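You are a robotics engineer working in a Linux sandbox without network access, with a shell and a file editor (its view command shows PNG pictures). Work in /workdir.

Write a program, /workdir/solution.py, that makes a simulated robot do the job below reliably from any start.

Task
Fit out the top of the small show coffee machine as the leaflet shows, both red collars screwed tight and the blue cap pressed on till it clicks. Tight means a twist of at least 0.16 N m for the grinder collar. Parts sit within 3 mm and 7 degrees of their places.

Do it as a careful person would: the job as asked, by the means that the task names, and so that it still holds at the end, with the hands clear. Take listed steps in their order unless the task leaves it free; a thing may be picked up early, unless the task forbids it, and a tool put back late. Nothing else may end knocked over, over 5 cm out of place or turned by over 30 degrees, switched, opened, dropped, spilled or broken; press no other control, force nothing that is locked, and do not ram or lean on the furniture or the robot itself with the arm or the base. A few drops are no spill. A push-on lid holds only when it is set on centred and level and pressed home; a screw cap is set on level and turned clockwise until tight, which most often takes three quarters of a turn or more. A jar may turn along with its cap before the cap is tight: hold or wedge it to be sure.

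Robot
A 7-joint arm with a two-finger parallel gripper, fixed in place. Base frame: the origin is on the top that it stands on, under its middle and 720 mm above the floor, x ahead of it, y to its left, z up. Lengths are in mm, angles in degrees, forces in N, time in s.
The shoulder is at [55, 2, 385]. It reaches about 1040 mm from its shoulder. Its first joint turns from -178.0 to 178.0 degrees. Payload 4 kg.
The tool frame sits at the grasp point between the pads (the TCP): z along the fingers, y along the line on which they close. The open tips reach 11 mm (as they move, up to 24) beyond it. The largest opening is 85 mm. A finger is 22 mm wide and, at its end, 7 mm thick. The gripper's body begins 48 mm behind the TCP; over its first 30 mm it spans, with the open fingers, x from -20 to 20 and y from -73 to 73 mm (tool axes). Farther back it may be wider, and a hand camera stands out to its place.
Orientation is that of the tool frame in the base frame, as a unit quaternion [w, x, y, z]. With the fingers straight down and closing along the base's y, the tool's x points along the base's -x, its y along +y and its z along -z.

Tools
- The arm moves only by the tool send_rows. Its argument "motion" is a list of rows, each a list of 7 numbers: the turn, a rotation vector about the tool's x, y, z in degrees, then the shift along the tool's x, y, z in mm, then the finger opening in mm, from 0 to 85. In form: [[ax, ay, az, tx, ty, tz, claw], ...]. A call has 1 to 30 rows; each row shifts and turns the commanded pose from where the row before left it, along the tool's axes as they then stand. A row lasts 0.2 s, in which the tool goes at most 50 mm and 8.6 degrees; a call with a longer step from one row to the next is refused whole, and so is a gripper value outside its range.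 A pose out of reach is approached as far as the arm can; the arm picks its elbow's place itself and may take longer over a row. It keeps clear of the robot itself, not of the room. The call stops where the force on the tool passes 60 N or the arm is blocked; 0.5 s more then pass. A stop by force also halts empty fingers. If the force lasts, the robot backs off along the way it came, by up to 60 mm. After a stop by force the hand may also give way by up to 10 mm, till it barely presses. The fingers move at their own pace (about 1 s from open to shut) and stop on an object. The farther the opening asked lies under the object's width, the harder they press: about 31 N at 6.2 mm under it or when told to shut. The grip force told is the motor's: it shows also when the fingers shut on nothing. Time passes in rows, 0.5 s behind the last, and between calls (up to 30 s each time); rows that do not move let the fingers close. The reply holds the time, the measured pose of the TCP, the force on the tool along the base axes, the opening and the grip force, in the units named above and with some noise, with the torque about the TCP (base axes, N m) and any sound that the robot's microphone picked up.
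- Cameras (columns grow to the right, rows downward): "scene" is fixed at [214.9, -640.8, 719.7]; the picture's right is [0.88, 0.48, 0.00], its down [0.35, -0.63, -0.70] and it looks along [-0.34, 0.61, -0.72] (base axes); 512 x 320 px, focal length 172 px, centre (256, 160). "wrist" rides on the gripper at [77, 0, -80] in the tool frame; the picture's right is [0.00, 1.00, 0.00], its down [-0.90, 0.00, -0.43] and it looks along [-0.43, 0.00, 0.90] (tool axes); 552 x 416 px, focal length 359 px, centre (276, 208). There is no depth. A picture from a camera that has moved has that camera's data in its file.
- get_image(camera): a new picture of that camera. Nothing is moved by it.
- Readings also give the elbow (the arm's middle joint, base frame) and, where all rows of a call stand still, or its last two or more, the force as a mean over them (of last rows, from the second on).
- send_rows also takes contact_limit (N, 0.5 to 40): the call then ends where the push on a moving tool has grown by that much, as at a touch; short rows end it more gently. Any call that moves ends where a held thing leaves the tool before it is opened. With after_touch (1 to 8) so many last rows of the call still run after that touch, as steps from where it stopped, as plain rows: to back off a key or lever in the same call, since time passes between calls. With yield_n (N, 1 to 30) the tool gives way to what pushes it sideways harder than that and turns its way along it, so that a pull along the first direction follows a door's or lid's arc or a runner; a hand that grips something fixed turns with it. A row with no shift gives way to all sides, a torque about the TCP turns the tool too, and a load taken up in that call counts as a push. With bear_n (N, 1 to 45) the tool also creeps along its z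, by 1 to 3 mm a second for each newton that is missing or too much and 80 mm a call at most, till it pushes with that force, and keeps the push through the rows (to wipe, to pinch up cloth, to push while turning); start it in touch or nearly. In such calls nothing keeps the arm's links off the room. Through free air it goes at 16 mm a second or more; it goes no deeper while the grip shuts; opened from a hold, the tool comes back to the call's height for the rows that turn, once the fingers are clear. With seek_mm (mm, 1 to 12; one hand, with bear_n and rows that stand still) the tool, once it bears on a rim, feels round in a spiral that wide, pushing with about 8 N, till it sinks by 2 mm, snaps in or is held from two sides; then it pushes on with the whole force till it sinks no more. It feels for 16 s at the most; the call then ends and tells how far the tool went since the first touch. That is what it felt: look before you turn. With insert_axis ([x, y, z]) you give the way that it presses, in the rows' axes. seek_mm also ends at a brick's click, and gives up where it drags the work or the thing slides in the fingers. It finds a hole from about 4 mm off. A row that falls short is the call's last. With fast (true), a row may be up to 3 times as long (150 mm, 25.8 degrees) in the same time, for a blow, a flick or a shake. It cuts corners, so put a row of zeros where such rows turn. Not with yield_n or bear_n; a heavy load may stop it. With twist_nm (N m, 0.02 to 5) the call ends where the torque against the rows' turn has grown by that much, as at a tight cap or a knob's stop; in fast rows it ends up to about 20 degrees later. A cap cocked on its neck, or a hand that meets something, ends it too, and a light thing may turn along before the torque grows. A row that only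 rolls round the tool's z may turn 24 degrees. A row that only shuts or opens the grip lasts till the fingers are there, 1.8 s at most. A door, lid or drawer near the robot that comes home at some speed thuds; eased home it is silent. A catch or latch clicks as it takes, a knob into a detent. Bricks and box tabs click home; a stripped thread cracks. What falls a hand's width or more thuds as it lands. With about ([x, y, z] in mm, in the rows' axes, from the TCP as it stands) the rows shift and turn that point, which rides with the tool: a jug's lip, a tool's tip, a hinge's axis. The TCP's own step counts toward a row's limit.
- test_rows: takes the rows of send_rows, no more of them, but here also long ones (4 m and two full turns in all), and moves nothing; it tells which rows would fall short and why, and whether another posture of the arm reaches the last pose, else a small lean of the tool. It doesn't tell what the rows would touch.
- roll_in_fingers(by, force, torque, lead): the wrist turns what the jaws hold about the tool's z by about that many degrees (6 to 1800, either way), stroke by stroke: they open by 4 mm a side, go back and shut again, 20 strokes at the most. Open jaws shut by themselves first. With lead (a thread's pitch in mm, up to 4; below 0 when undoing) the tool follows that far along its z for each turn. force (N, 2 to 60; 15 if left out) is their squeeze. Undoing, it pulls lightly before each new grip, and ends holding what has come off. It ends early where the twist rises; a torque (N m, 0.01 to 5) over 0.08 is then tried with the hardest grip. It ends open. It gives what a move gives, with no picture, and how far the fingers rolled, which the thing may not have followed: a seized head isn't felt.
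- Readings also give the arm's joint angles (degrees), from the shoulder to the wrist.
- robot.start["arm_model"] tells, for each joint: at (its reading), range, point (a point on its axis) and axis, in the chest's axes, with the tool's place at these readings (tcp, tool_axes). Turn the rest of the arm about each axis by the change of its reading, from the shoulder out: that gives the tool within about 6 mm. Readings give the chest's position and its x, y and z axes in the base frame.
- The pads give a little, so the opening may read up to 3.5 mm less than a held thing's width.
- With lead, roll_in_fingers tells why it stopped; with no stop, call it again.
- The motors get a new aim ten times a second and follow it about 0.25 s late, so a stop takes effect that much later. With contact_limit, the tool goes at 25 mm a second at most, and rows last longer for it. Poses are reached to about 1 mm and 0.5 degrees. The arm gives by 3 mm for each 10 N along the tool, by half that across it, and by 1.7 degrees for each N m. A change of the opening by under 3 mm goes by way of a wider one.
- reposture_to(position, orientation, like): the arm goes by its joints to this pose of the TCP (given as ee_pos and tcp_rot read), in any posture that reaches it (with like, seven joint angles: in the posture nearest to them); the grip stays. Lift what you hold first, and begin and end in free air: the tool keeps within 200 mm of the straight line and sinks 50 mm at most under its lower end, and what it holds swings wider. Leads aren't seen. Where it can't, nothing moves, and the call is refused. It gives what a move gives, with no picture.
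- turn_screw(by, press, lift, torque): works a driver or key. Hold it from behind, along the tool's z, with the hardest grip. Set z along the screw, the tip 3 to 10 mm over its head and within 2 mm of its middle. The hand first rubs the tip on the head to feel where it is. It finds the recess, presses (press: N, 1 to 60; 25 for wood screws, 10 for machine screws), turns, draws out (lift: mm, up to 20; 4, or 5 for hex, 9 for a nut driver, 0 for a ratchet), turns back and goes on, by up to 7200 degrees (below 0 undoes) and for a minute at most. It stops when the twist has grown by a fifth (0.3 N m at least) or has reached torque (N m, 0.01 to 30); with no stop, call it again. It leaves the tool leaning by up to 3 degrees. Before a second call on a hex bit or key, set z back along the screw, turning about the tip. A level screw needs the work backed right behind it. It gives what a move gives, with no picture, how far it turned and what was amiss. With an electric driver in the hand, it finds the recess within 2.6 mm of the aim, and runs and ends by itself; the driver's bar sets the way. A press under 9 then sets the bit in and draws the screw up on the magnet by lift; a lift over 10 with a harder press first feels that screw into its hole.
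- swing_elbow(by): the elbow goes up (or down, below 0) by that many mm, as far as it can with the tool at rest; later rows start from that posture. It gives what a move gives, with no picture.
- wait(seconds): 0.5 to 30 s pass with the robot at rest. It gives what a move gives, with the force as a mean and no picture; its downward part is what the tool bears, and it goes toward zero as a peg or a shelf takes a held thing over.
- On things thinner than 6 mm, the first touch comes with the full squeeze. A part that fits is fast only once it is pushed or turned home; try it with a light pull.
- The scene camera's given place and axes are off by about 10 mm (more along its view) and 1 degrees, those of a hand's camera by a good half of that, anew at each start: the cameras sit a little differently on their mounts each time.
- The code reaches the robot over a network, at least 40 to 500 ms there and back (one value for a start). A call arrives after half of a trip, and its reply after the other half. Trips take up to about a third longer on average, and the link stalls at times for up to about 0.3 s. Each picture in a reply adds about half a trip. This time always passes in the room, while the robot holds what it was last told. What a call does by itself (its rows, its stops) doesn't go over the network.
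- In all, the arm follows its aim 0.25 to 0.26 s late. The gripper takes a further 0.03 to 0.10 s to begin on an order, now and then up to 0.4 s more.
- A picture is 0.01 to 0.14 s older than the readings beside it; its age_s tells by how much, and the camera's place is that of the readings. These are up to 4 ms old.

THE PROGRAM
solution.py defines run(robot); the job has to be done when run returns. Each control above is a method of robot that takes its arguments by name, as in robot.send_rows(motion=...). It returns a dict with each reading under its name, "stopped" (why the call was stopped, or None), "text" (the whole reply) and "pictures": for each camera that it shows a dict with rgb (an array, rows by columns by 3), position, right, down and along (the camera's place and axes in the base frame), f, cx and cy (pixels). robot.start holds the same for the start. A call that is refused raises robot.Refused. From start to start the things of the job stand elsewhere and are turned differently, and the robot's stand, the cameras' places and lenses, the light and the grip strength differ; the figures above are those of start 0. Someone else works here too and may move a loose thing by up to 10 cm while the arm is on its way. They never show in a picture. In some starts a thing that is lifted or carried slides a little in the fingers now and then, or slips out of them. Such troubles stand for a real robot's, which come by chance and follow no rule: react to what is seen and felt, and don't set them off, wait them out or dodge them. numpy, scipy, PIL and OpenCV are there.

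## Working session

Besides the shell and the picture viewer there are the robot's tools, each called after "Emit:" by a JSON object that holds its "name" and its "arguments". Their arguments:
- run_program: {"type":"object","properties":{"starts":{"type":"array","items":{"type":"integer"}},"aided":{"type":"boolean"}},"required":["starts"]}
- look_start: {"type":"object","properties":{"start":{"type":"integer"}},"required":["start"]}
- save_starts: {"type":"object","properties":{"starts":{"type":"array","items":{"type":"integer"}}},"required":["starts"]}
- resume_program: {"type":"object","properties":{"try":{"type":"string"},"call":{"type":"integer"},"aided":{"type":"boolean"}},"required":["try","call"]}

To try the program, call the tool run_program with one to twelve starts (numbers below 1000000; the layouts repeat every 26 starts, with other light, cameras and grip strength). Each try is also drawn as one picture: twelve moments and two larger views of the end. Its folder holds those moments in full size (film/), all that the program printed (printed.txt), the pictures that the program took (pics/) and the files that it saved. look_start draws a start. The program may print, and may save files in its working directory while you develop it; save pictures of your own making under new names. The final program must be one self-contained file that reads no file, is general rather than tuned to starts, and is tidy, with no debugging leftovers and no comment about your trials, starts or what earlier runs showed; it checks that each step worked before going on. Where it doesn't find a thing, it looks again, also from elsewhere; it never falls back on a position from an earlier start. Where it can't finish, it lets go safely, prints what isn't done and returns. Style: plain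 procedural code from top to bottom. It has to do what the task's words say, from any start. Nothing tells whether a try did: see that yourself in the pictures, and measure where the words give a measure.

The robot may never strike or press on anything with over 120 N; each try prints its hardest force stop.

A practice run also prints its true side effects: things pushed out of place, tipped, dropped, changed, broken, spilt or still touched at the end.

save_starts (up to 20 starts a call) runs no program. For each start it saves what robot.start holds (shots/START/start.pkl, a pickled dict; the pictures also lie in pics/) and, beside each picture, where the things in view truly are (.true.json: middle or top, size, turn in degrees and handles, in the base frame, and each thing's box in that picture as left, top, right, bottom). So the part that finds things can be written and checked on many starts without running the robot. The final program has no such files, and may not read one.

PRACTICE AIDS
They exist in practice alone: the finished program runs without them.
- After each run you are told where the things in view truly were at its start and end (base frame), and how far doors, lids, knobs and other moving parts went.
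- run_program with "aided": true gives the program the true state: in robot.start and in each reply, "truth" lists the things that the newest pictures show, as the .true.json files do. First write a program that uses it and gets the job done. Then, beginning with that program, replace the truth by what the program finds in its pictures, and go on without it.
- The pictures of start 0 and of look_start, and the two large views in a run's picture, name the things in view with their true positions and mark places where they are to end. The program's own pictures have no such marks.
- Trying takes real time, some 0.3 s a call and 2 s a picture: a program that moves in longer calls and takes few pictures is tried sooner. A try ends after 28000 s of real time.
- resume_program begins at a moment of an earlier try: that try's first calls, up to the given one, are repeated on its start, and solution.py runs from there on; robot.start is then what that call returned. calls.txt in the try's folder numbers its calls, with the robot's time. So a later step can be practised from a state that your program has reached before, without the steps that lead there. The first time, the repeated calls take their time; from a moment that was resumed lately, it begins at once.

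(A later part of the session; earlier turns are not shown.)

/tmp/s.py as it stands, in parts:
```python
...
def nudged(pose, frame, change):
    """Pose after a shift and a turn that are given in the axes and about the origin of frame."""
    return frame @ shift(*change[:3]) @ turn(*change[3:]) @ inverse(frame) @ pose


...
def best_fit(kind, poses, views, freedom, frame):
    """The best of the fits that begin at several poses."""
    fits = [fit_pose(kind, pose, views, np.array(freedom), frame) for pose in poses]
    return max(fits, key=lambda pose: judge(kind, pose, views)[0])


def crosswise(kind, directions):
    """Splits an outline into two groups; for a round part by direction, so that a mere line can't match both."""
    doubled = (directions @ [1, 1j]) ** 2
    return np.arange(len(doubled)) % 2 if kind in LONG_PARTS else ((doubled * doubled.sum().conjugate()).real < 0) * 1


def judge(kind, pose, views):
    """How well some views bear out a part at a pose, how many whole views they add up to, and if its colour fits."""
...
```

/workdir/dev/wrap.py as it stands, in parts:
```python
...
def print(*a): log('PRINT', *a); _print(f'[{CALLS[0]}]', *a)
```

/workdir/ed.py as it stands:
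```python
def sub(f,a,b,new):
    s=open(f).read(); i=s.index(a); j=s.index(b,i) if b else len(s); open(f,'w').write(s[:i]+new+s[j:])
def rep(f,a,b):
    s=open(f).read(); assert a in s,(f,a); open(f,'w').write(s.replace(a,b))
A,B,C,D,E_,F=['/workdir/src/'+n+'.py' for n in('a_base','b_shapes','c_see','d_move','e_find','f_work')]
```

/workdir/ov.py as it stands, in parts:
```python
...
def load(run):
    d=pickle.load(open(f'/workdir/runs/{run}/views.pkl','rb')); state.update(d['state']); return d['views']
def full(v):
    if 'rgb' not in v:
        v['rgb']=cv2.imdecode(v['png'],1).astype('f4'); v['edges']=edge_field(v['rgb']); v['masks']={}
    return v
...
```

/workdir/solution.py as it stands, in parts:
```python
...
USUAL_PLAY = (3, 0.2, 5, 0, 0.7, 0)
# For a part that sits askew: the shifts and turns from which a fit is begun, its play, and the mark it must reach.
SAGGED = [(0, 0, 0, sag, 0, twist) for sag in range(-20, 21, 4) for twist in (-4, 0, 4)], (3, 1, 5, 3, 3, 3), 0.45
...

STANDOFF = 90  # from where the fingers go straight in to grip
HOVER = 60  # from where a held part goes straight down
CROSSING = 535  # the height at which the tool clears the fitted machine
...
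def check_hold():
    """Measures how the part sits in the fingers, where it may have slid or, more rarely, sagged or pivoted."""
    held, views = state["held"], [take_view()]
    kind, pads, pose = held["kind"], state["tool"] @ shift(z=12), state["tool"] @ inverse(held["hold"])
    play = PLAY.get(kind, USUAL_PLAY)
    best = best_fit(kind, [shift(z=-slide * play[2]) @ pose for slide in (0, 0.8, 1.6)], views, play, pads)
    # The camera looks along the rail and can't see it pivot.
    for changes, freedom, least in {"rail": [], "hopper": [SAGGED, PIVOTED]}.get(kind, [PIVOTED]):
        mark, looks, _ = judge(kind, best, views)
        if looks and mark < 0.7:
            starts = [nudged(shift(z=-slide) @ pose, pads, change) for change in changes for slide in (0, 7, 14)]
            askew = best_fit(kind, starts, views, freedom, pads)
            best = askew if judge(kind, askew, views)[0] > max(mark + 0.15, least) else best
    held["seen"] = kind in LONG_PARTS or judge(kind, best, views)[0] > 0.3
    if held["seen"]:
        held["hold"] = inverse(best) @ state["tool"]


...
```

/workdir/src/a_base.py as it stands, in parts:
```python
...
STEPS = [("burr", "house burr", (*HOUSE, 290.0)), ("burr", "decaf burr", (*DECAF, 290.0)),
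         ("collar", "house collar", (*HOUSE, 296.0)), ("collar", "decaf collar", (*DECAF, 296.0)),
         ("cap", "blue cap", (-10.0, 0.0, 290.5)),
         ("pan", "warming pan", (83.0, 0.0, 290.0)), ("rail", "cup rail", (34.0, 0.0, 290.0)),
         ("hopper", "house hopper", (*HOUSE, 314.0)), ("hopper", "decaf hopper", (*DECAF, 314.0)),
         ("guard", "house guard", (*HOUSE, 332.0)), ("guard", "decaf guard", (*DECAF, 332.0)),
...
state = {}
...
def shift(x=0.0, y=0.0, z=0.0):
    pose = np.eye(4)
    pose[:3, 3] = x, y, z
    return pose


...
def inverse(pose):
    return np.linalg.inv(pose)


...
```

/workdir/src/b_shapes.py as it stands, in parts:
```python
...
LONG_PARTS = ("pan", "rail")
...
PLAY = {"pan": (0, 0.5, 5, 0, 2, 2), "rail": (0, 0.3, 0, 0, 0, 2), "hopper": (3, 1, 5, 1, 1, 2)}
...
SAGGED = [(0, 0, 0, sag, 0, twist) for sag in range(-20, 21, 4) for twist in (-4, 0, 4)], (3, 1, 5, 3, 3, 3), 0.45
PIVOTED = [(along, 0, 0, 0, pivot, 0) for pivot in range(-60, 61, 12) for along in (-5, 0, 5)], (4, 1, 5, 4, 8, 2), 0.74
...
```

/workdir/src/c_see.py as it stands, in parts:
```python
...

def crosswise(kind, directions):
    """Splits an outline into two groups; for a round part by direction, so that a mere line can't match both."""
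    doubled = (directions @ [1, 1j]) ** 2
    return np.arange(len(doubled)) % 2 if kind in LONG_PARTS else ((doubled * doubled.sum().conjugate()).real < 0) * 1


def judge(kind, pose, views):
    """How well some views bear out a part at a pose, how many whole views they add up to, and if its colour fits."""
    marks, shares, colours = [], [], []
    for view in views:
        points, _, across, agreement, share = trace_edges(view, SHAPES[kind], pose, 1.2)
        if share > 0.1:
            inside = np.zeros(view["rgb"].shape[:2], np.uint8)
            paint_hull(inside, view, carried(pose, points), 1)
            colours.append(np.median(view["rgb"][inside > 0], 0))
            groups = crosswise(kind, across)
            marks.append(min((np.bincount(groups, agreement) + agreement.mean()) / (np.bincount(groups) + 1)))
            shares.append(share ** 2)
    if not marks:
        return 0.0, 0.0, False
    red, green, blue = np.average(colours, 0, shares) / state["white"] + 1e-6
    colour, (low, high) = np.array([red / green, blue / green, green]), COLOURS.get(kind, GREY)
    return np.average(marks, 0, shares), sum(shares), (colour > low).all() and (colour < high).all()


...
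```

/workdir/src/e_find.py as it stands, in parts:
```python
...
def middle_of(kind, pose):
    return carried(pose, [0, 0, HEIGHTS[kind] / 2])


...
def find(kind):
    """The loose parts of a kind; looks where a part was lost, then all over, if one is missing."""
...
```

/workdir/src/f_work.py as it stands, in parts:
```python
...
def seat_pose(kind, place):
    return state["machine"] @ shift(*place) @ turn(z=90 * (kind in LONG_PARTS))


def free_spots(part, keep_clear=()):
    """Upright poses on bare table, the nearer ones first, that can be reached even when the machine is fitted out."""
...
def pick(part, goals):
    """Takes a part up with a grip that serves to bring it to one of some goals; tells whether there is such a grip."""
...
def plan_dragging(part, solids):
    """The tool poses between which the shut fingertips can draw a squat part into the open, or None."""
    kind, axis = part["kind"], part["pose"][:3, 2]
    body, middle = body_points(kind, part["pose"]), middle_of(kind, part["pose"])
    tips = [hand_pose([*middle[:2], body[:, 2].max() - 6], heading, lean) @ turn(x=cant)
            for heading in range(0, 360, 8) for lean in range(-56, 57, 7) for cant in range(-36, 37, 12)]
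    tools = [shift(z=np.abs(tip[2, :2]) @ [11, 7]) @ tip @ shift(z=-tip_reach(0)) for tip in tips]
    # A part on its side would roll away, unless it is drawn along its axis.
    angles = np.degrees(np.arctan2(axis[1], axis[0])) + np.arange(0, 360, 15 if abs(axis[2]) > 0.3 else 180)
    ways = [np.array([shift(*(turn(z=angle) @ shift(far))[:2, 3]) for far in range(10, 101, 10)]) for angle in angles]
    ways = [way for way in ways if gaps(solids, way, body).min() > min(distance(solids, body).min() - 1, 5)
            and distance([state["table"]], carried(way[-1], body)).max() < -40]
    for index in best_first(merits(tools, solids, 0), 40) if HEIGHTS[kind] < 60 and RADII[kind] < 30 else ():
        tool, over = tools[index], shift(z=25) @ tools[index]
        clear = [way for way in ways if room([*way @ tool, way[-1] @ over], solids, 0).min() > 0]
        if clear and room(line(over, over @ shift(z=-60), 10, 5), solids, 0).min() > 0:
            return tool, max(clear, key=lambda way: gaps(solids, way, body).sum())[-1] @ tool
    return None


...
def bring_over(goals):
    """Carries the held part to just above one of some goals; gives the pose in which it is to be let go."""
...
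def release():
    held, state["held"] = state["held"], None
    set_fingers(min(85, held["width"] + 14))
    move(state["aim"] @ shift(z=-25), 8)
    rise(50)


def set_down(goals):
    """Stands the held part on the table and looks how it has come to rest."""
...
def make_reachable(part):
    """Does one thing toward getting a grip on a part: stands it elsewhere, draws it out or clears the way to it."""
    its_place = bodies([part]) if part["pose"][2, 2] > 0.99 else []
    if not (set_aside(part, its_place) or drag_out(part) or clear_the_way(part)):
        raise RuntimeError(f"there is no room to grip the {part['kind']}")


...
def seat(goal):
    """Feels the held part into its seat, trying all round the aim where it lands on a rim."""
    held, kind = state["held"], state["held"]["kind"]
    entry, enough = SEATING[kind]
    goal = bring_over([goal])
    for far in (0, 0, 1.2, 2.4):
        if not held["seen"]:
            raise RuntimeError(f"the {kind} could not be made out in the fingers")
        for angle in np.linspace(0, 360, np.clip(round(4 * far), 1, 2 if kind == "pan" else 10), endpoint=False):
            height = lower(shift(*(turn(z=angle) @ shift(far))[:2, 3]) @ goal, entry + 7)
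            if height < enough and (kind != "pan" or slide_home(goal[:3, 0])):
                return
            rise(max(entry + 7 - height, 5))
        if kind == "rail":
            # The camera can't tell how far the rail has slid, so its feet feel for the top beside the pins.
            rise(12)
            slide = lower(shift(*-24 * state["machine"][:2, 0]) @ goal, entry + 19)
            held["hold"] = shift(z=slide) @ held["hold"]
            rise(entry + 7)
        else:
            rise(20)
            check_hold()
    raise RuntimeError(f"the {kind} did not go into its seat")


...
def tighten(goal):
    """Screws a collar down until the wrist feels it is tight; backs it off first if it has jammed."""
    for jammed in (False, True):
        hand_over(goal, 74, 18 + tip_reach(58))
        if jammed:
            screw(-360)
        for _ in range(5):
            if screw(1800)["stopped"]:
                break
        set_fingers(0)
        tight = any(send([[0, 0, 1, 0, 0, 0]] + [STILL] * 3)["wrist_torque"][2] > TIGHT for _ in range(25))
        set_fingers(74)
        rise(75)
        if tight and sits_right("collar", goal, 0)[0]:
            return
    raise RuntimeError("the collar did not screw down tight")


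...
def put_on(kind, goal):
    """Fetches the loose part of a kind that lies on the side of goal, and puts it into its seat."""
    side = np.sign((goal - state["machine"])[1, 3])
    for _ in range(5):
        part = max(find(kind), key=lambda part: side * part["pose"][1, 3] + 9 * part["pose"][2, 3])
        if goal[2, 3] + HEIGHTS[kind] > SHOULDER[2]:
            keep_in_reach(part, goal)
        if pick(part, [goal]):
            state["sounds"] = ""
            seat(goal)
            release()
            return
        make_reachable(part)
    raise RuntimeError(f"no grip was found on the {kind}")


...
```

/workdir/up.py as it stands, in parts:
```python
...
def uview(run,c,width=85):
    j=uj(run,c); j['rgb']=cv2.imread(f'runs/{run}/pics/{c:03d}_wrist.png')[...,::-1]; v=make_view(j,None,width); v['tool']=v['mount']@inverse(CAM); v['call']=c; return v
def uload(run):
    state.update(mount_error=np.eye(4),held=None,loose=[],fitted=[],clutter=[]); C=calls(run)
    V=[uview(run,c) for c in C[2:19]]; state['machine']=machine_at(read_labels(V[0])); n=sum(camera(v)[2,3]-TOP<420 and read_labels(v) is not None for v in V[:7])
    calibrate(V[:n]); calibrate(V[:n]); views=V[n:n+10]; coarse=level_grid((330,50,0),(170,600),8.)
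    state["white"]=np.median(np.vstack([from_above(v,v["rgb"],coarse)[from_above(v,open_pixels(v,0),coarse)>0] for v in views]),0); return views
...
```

View /workdir/pics/a.png

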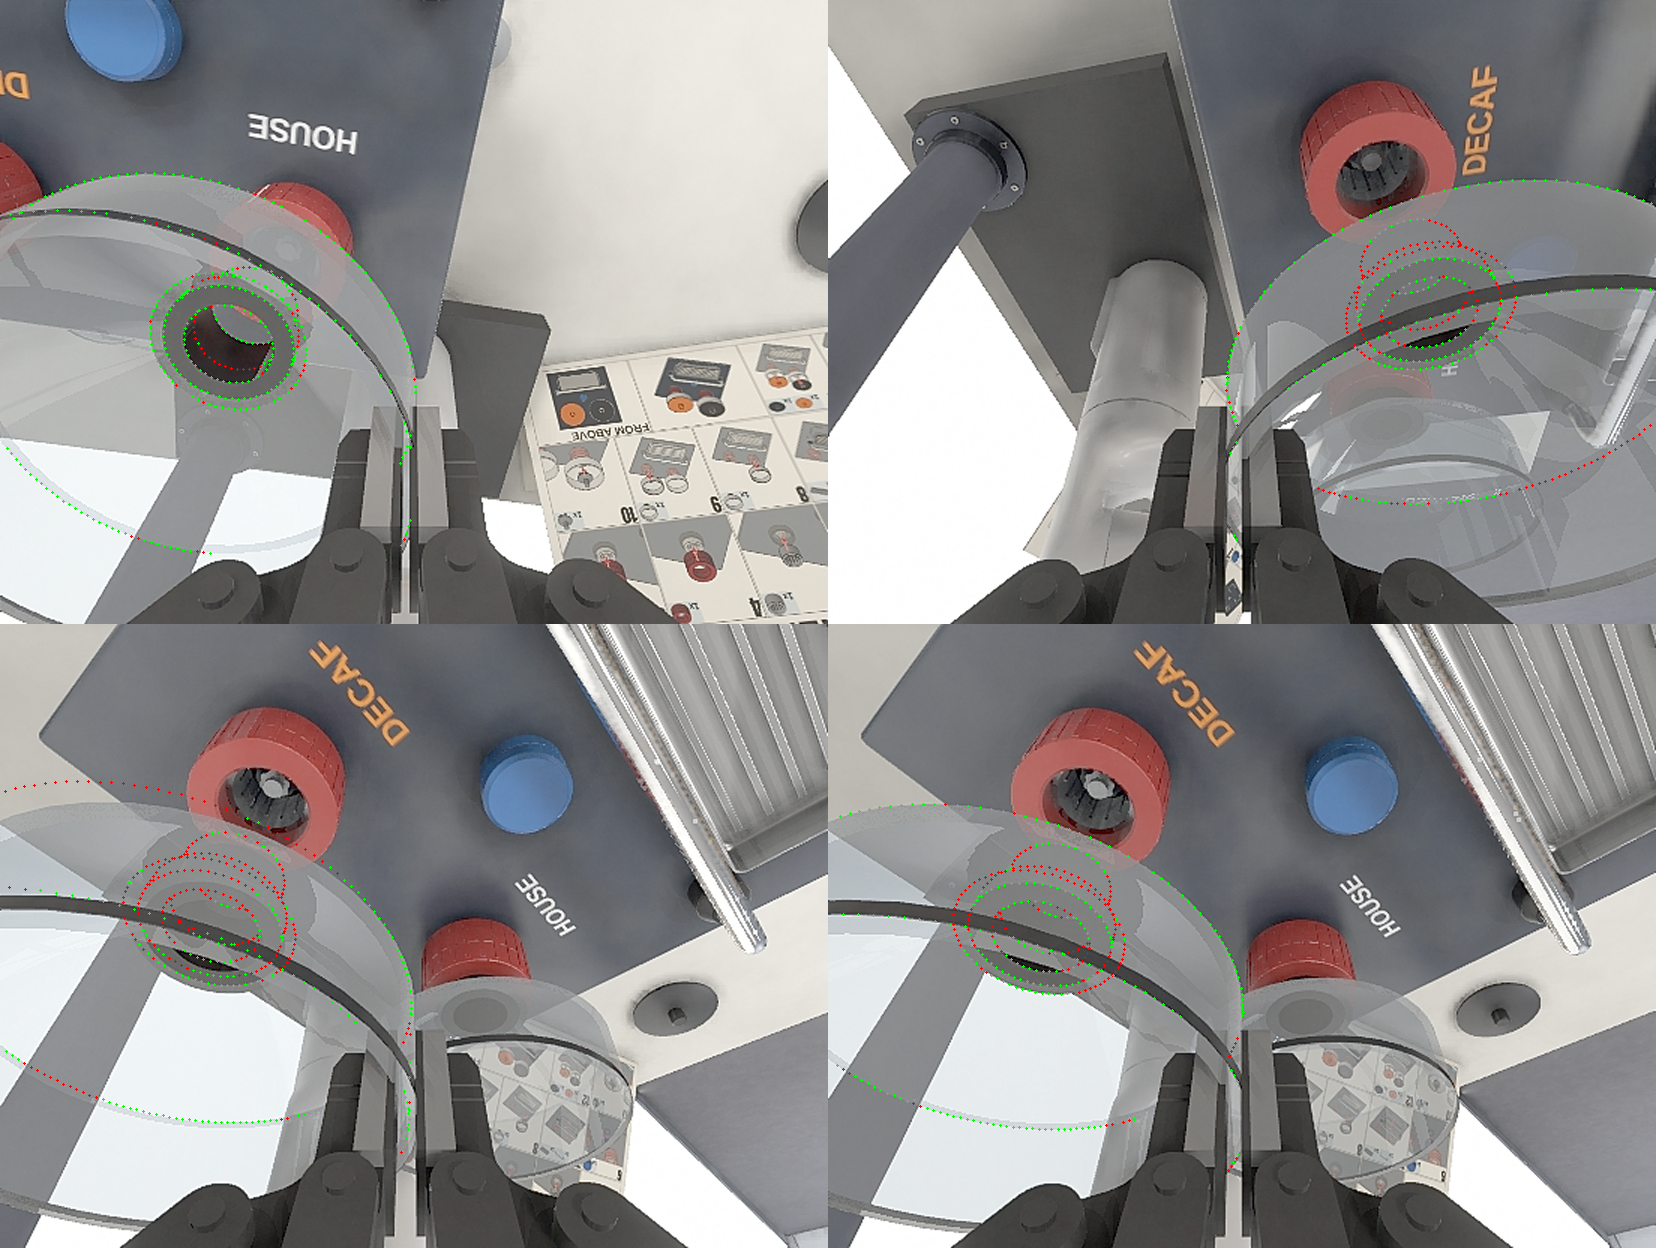

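```bash
cd /workdir && export OMP_NUM_THREADS=1 OPENBLAS_NUM_THREADS=1; python3 - <<'EOF'
from ed import *
sub(C,'def crosswise(kind, directions):','def judge(','''def crosswise(kind, directions):
    """Splits an outline into two groups; for a round part by direction, so that a mere line can't match both."""
    doubled = (directions @ [1, 1j]) ** 2
    # The rim of a held hopper may hide all its edges of one direction.
    if kind in LONG_PARTS or (kind == "hopper" and state["held"]):
        return np.arange(len(doubled)) % 2
    return ((doubled * doubled.sum().conjugate()).real < 0) * 1


''')
rep(F,'''        if not held["seen"]:
            raise RuntimeError(f"the {kind} could not be made out in the fingers")
''','')
rep(F,'''    goal = bring_over([goal])
    for far in''','''    for far in''')
rep(F,'''    for _ in range(5):
        part = max(find(kind)''','''    for attempt in range(5):
        part = max(find(kind)''')
rep(F,'''        if pick(part, [goal]):
            state["sounds"] = ""
            seat(goal)
            release()
            return
        make_reachable(part)
''','''        if not pick(part, [goal]):
            make_reachable(part)
            continue
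        state["sounds"] = ""
        spun_goal = bring_over([goal])
        if state["held"]["seen"] or attempt:
            seat(spun_goal)
            release()
            return
        # A part that can't be made out in the fingers may hang by an edge, so it is gripped afresh.
        set_down(free_spots(state["held"]))
''')
EOF
cat > t_h6.py <<'EOF'
from up import *
C=pickle.load(open('hop_cases.pkl','rb'))
def tryit(name,v,pose,T=None):
    state['held']=dict(kind='hopper'); pads=v['tool']@shift(z=12)
    a=best_fit('hopper',[shift(z=-s)@pose for s in(0,4,8)],[v],PLAY['hopper'],pads); m=judge('hopper',a,[v])[0]; out=[a]
    if m<.78:
        for ch,fr,_ in(SAGGED,PIVOTED)[:1+(m<.62)]:
            out.append(best_fit('hopper',[nudged(shift(z=-s)@pose,pads,t) for s in(0,7,14) for t in ch],[v],fr,pads))
        print(name,int(np.degrees(np.arccos(np.clip(-(inverse(pose)@v['tool'])[2,2],-1,1)))),T and T['tilt'],*['| %.2f %.2f %s'%(*judge('hopper',X,[v])[:2],(middle_of('hopper',X)-(T['centre'] if T else middle_of('hopper',pose))).round(1)) for X in out],flush=True)
    else: good.append((m,*(middle_of('hopper',a)-T['centre']))) if T else 0
good=[]
for r,cs in(('045_start1038',(414,457,498)),('041_start1013',(451,456))):
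    uload(r)
    for c in cs:
        v=uview(r,c,4)
        if c!=456: hold=inverse(shift(z=60)@seat_pose('hopper',STEPS[8][2]))@v['tool']
        tryit(f'{r} {c}',v,v['tool']@inverse(hold))
for r,v,hold,T,S in C:
    state.update(S); full(v); tryit(f"{r} {v['call']}",v,v['tool']@inverse(hold),T)
    for key in('rgb','edges','masks'): v.pop(key)
g=np.array(good); print(len(g),np.percentile(g,[0,5,50,95,100],axis=0))
EOF
time timeout 570 python3 t_h6.py
```

```text
045_start1038 414 16 None | 0.42 0.50 [ 0.8 -6.2 -4.8] | 0.50 0.44 [-0.9 -1.   3.4] | 0.44 0.50 [ 0.9 -6.2 -4.9]
045_start1038 457 16 None | 0.56 0.41 [ 0.  -1.3  0.9] | 0.56 0.42 [-0.  -1.3  0.9] | 0.56 0.42 [ 0.  -1.3  0.9]
045_start1038 498 15 None | 0.58 0.41 [ 0.4 -2.1  0.5] | 0.57 0.41 [ 0.4 -2.1  0.5] | 0.58 0.41 [ 0.4 -2.1  0.5]
041_start1013 451 43 None | 0.22 0.50 [-1.5  0.7  0. ] | 0.29 0.60 [-13.   -3.2  -9.5] | 0.47 0.48 [ 6.8 14.6  8. ]
041_start1013 456 43 None | 0.26 0.54 [-1.2 -0.4 -3.7] | 0.38 0.57 [-9.9 -8.  -6.3] | 0.53 0.44 [12.2 20.6  2. ]
020_start37 330 0 1 | 0.76 0.45 [ 0.5 -0.9 -1.2] | 0.76 0.45 [ 0.5 -0.9 -1.2]
020_start40 315 0 1 | 0.78 0.44 [-0.3  0.2 -0.3] | 0.77 0.44 [-0.3  0.2 -0.3]
020_start41 283 0 1 | 0.76 0.47 [ 0.1  0.5 -0.9] | 0.76 0.46 [0.5 0.3 0.2]
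020_start41 308 0 0 | 0.73 0.40 [-0.3 -0.1  0.4] | 0.74 0.41 [-0.1 -0.8 -1.3]
020_start42 327 24 4 | 0.40 0.40 [-2.1  1.8  0.3] | 0.79 0.40 [-0.1 -0.5 -0.2] | 0.79 0.40 [-0.1 -0.5 -0.2]
020_start42 332 24 5 | 0.40 0.39 [-2.4  2.1  0.9] | 0.79 0.40 [-0.  -0.3 -0.3] | 0.78 0.40 [-0.  -0.3 -0.2]
020_start42 337 24 4 | 0.41 0.41 [-2.   1.7  0. ] | 0.80 0.41 [-0.1 -0.6 -0.5] | 0.79 0.41 [-0.  -0.6 -0.4]
020_start42 354 23 4 | 0.46 0.41 [-1.2  2.  -0.5] | 0.79 0.41 [ 0.1 -0.3 -0.5] | 0.73 0.40 [ 0.3 -0.4 -0.9]
020_start42 386 23 4 | 0.47 0.40 [-0.5  1.7 -0.2] | 0.81 0.40 [ 0.6 -0.7 -0.1] | 0.80 0.40 [ 0.6 -0.7 -0.1]
020_start42 396 23 5 | 0.57 0.39 [ 2.1 -2.2 -0.6] | 0.89 0.38 [ 0.1 -0.4 -0.2] | 0.88 0.39 [ 0.2 -0.1 -1.7]
020_start42 446 42 2 | 0.45 0.48 [ 0.2  0.2 -0.1] | 0.53 0.48 [ 0.7 -0.1 -0.3] | 0.47 0.48 [ 0.7  0.  -0.1]
020_start42 473 0 0 | 0.75 0.42 [ 0.2 -0.3  0.6] | 0.75 0.41 [ 0.2 -0.4  0.4]
020_start43 304 0 0 | 0.77 0.44 [ 0.3 -0.6 -1.3] | 0.77 0.42 [ 0.2 -0.2 -0.1]
020_start49 329 0 0 | 0.36 0.42 [ 2.6  1.8 -1.4] | 0.77 0.42 [ 0.3 -0.2 -1.6] | 0.77 0.41 [ 0.3 -0.1 -1.3]
020_start49 334 0 3 | 0.33 0.42 [ 2.4  2.4 -1.3] | 0.76 0.40 [0.1 0.4 0.1] | 0.76 0.41 [ 0.2  0.2 -0.5]
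020_start49 339 0 3 | 0.34 0.42 [ 2.4  1.7 -1.4] | 0.79 0.41 [ 0.  -0.3 -0.1] | 0.79 0.41 [ 0.  -0.3 -0.1]
020_start50 350 0 1 | 0.75 0.41 [ 0.2 -1.  -0.4] | 0.77 0.41 [ 0.2 -1.  -0.4]
020_start50 355 0 1 | 0.77 0.43 [ 0.7 -0.9  0.1] | 0.77 0.43 [ 0.8 -0.9  0.2]
020_start50 378 0 1 | 0.73 0.52 [ 0.5 -0.4 -0.8] | 0.73 0.52 [ 0.4 -0.1  0. ]
025_start107 363 0 0 | 0.53 0.49 [-2.8 -1.1 -5.6] | 0.77 0.47 [-0.2 -0.4 -1. ] | 0.78 0.45 [ 0.2 -0.1  0.4]
025_start109 311 0 0 | 0.77 0.40 [-0.1 -0.2 -0.3] | 0.79 0.39 [-0.1 -0.3 -0.1]
025_start109 366 0 1 | 0.76 0.40 [ 0.1 -0.9 -0. ] | 0.77 0.40 [ 0.1 -1.  -0. ]
025_start117 329 98 53 | 0.65 0.74 [ 0.4 -0.2  1. ] | 0.65 0.74 [ 0.5 -0.3  1. ]
025_start117 363 98 53 | 0.63 0.73 [-0.3 -0.4  0.7] | 0.62 0.72 [-0.3 -0.4  0.7]
025_start117 401 98 53 | 0.62 0.74 [ 0.2 -0.9  0. ] | 0.63 0.73 [ 0.2 -1.  -0. ]
025_start117 437 98 53 | 0.64 0.75 [-0.6 -0.2  0.6] | 0.65 0.75 [-0.3 -0.1  1.1]
025_start117 487 97 53 | 0.63 0.74 [-0.2  0.   0.8] | 0.65 0.75 [-0.4 -0.   0.5]
025_start117 522 98 53 | 0.62 0.71 [-0.3  0.1  0.5] | 0.66 0.72 [-0.5  0.   0.1] | 0.62 0.71 [-0.3  0.2  0.5]
025_start123 318 0 0 | 0.75 0.43 [-0.5  1.2 -1.3] | 0.77 0.41 [-0.1  0.4  0.4]
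025_start123 323 0 1 | 0.75 0.41 [-0.3  0.1  0.2] | 0.75 0.43 [-0.7  0.7 -1.3]
025_start124 317 0 0 | 0.74 0.41 [-0.6 -0.3  0.2] | 0.77 0.42 [-1.1  0.  -1.1]
025_start124 342 0 1 | 0.77 0.41 [ 0.2  0.3 -0.1] | 0.76 0.41 [ 0.1  0.3 -0.1]
031_start117 452 98 53 | 0.67 0.71 [0.5 0.2 0.1] | 0.68 0.71 [0.6 0.2 0.2]
031_start117 496 42 2 | 0.47 0.50 [-0.3  0.5 -1.7] | 0.54 0.49 [-0.8  0.1  0.3] | 0.53 0.38 [21.8 14.4  6.8]
031_start117 501 42 2 | 0.44 0.50 [ 1.4  0.6 -1. ] | 0.52 0.49 [0.7 0.4 0.6] | 0.53 0.40 [22.1 13.7  6.6]
031_start139 362 0 1 | 0.77 0.38 [ 0.5 -0.9 -0.1] | 0.77 0.38 [ 0.4 -0.6  0.9]
031_start140 353 8 1 | 0.35 0.46 [ 1.3  1.3 -0.4] | 0.67 0.45 [-0.4 -0.2  0.2] | 0.55 0.45 [-0.3  0.   1.7]
031_start140 358 7 2 | 0.35 0.47 [ 1.7  1.7 -0.5] | 0.70 0.45 [-0.5 -0.2 -0.1] | 0.70 0.46 [-0.5 -0.2 -0.1]
031_start145 315 0 0 | 0.75 0.42 [-0.7  0.6 -1.3] | 0.75 0.41 [-0.2  0.1  0.3]
031_start146 298 0 15 | 0.09 0.53 [  4.8 -12.6  14.9] | 0.72 0.73 [-0.4 -0.1  0.5] | 0.30 0.43 [ -9.3 -16.7  34.4]
031_start146 303 0 1 | 0.73 0.56 [ 0.2  0.2 -0.1] | 0.73 0.56 [ 0.2  0.2 -0.1]
037_start163 366 0 0 | 0.78 0.42 [-0.7  0.7 -0.2] | 0.80 0.42 [-0.6  0.7 -0.1]
037_start163 371 0 0 | 0.77 0.43 [-0.4  0.6 -0.7] | 0.78 0.42 [-0.4  0.6 -0.6]
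037_start173 349 42 2 | 0.50 0.51 [-1.9  1.8 -1.1] | 0.50 0.53 [-3.5  4.  -3.4] | 0.51 0.51 [-1.9  1.7 -1.2]
037_start174 411 0 0 | 0.75 0.43 [-0.7 -0.8  0.6] | 0.75 0.43 [-0.7 -0.9  0.5]
037_start177 349 0 0 | 0.77 0.45 [-0.5 -0.  -1.7] | 0.79 0.44 [-0.1 -0.3 -0.4]
037_start177 373 0 0 | 0.77 0.44 [0.5 0.3 0.2] | 0.77 0.44 [0.5 0.3 0.2]
037_start180 351 16 2 | 0.34 0.38 [ 0.6 -0.7 -2.2] | 0.51 0.37 [0.6 0.1 0.4] | 0.37 0.36 [ 0.6 -0.3  1.2]
037_start180 356 15 4 | 0.32 0.38 [ 0.7 -1.5 -3. ] | 0.47 0.38 [ 2.  -3.6 -3.4] | 0.38 0.34 [-0.2  1.2  2.7]
63 [[ 0.78 -1.21 -1.06 -2.07]
 [ 0.78 -0.84 -0.73 -1.83]
 [ 0.81 -0.23 -0.04 -0.17]
 [ 0.86  0.46  0.68  0.7 ]
 [ 0.94  0.62  0.89  0.92]]
real	8m16.595s
user	8m8.676s
sys	0m0.540s
```

```bash
cd /workdir && export OMP_NUM_THREADS=1 OPENBLAS_NUM_THREADS=1; python3 - <<'EOF'
from ed import *
sub(B,'# For a part that sits askew','\nSTANDOFF','''# For a part that sits askew: the changes from which a fit is begun, its play, and the mark and gain that it needs.
SAGGED = ([(0, 0, 0, sag, 0, twist) for sag in range(-20, 21, 4) for twist in (-4, 0, 4)],
          (3, 1, 5, 3, 3, 3), 0.45, 0.04)
PIVOTED = ([(along, 0, 0, 0, pivot, 0) for pivot in range(-60, 61, 12) for along in (-5, 0, 5)],
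           (4, 1, 5, 4, 8, 2), 0.74, 0.15)
''')
rep(F,'for changes, freedom, least in','for changes, freedom, least, gain in')
rep(F,'max(mark + 0.15, least)','max(mark + gain, least)')
rep(F,'judge(kind, best, views)[0] > 0.3\n','judge(kind, best, views)[0] > 0.4\n')
EOF
cat src/*.py > solution.py; awk 'length>120' solution.py; python3 -c "import solution"; grep -n "def seat(" -A24 solution.py; grep -n "def put_on" -A24 solution.py; python3 t_k2.py 2>&1 | grep "^45"| cut -c1-250; for s in 1049 1050 1064 1090; do echo $s $((s%26)); done; echo $((1038%26))
```

```text
1446:def seat(goal):
1447-    """Feels the held part into its seat, trying all round the aim where it lands on a rim."""
1448-    held, kind = state["held"], state["held"]["kind"]
1449-    entry, enough = SEATING[kind]
1450-    for far in (0, 0, 1.2, 2.4):
1451-        for angle in np.linspace(0, 360, np.clip(round(4 * far), 1, 2 if kind == "pan" else 10), endpoint=False):
1452-            height = lower(shift(*(turn(z=angle) @ shift(far))[:2, 3]) @ goal, entry + 7)
1453-            if height < enough and (kind != "pan" or slide_home(goal[:3, 0])):
1454-                return
1455-            rise(max(entry + 7 - height, 5))
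1456-        if kind == "rail":
1457-            # The camera can't tell how far the rail has slid, so its feet feel for the top beside the pins.
1458-            rise(12)
1459-            slide = lower(shift(*-24 * state["machine"][:2, 0]) @ goal, entry + 19)
1460-            held["hold"] = shift(z=slide) @ held["hold"]
1461-            rise(entry + 7)
1462-        else:
1463-            rise(20)
1464-            check_hold()
1465-    raise RuntimeError(f"the {kind} did not go into its seat")
1466-
1467-
1468-def hand_over(pose, opening, height):
1469-    """Brings the empty hand, fingers straight down, to a height over a fitted part."""
1470-    poses = [hand_pose(pose[:3, 3] + [0, 0, height], heading) for heading in range(-180, 180, 10)]
1572:def put_on(kind, goal):
1573-    """Fetches the loose part of a kind that lies on the side of goal, and puts it into its seat."""
1574-    side = np.sign((goal - state["machine"])[1, 3])
1575-    for attempt in range(5):
1576-        part = max(find(kind), key=lambda part: side * part["pose"][1, 3] + 9 * part["pose"][2, 3])
1577-        if goal[2, 3] + HEIGHTS[kind] > SHOULDER[2]:
1578-            keep_in_reach(part, goal)
1579-        if not pick(part, [goal]):
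1580-            make_reachable(part)
1581-            continue
1582-        state["sounds"] = ""
1583-        spun_goal = bring_over([goal])
1584-        if state["held"]["seen"] or attempt:
1585-            seat(spun_goal)
1586-            release()
1587-            return
1588-        # A part that can't be made out in the fingers may hang by an edge, so it is gripped afresh.
1589-        set_down(free_spots(state["held"]))
1590-    raise RuntimeError(f"no grip was found on the {kind}")
1591-
1592-
1593-def fit(kind, goal):
1594-    """Does one step of the leaflet, or what is left of it."""
1595-    if not any(part["pose"] is goal for part in state["fitted"]):
1596-        if not fell_into_place(kind, goal):
451 [ 0.71  0.5  58.31] [0. 0. 1.] (np.float64(0.11112132871622887), np.float64(0.5320415224913494), np.True_) -> [ 0.71  0.5  58.31] [0. 0. 1.] (np.float64(0.11112132871622887), np.float64(0.5320415224913494), np.True_)
456 [ 2.56 -0.57 47.83] [-0.02 -0.01  1.  ] (np.float64(0.20661503089814415), np.float64(0.5171301903114187), np.True_) -> [ 2.56 -0.57 47.83] [-0.02 -0.01  1.  ] (np.float64(0.20661503089814415), np.float64(0.5171301903114187), np.True_)
1049 9
1050 10
1064 24
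1090 24
24
```

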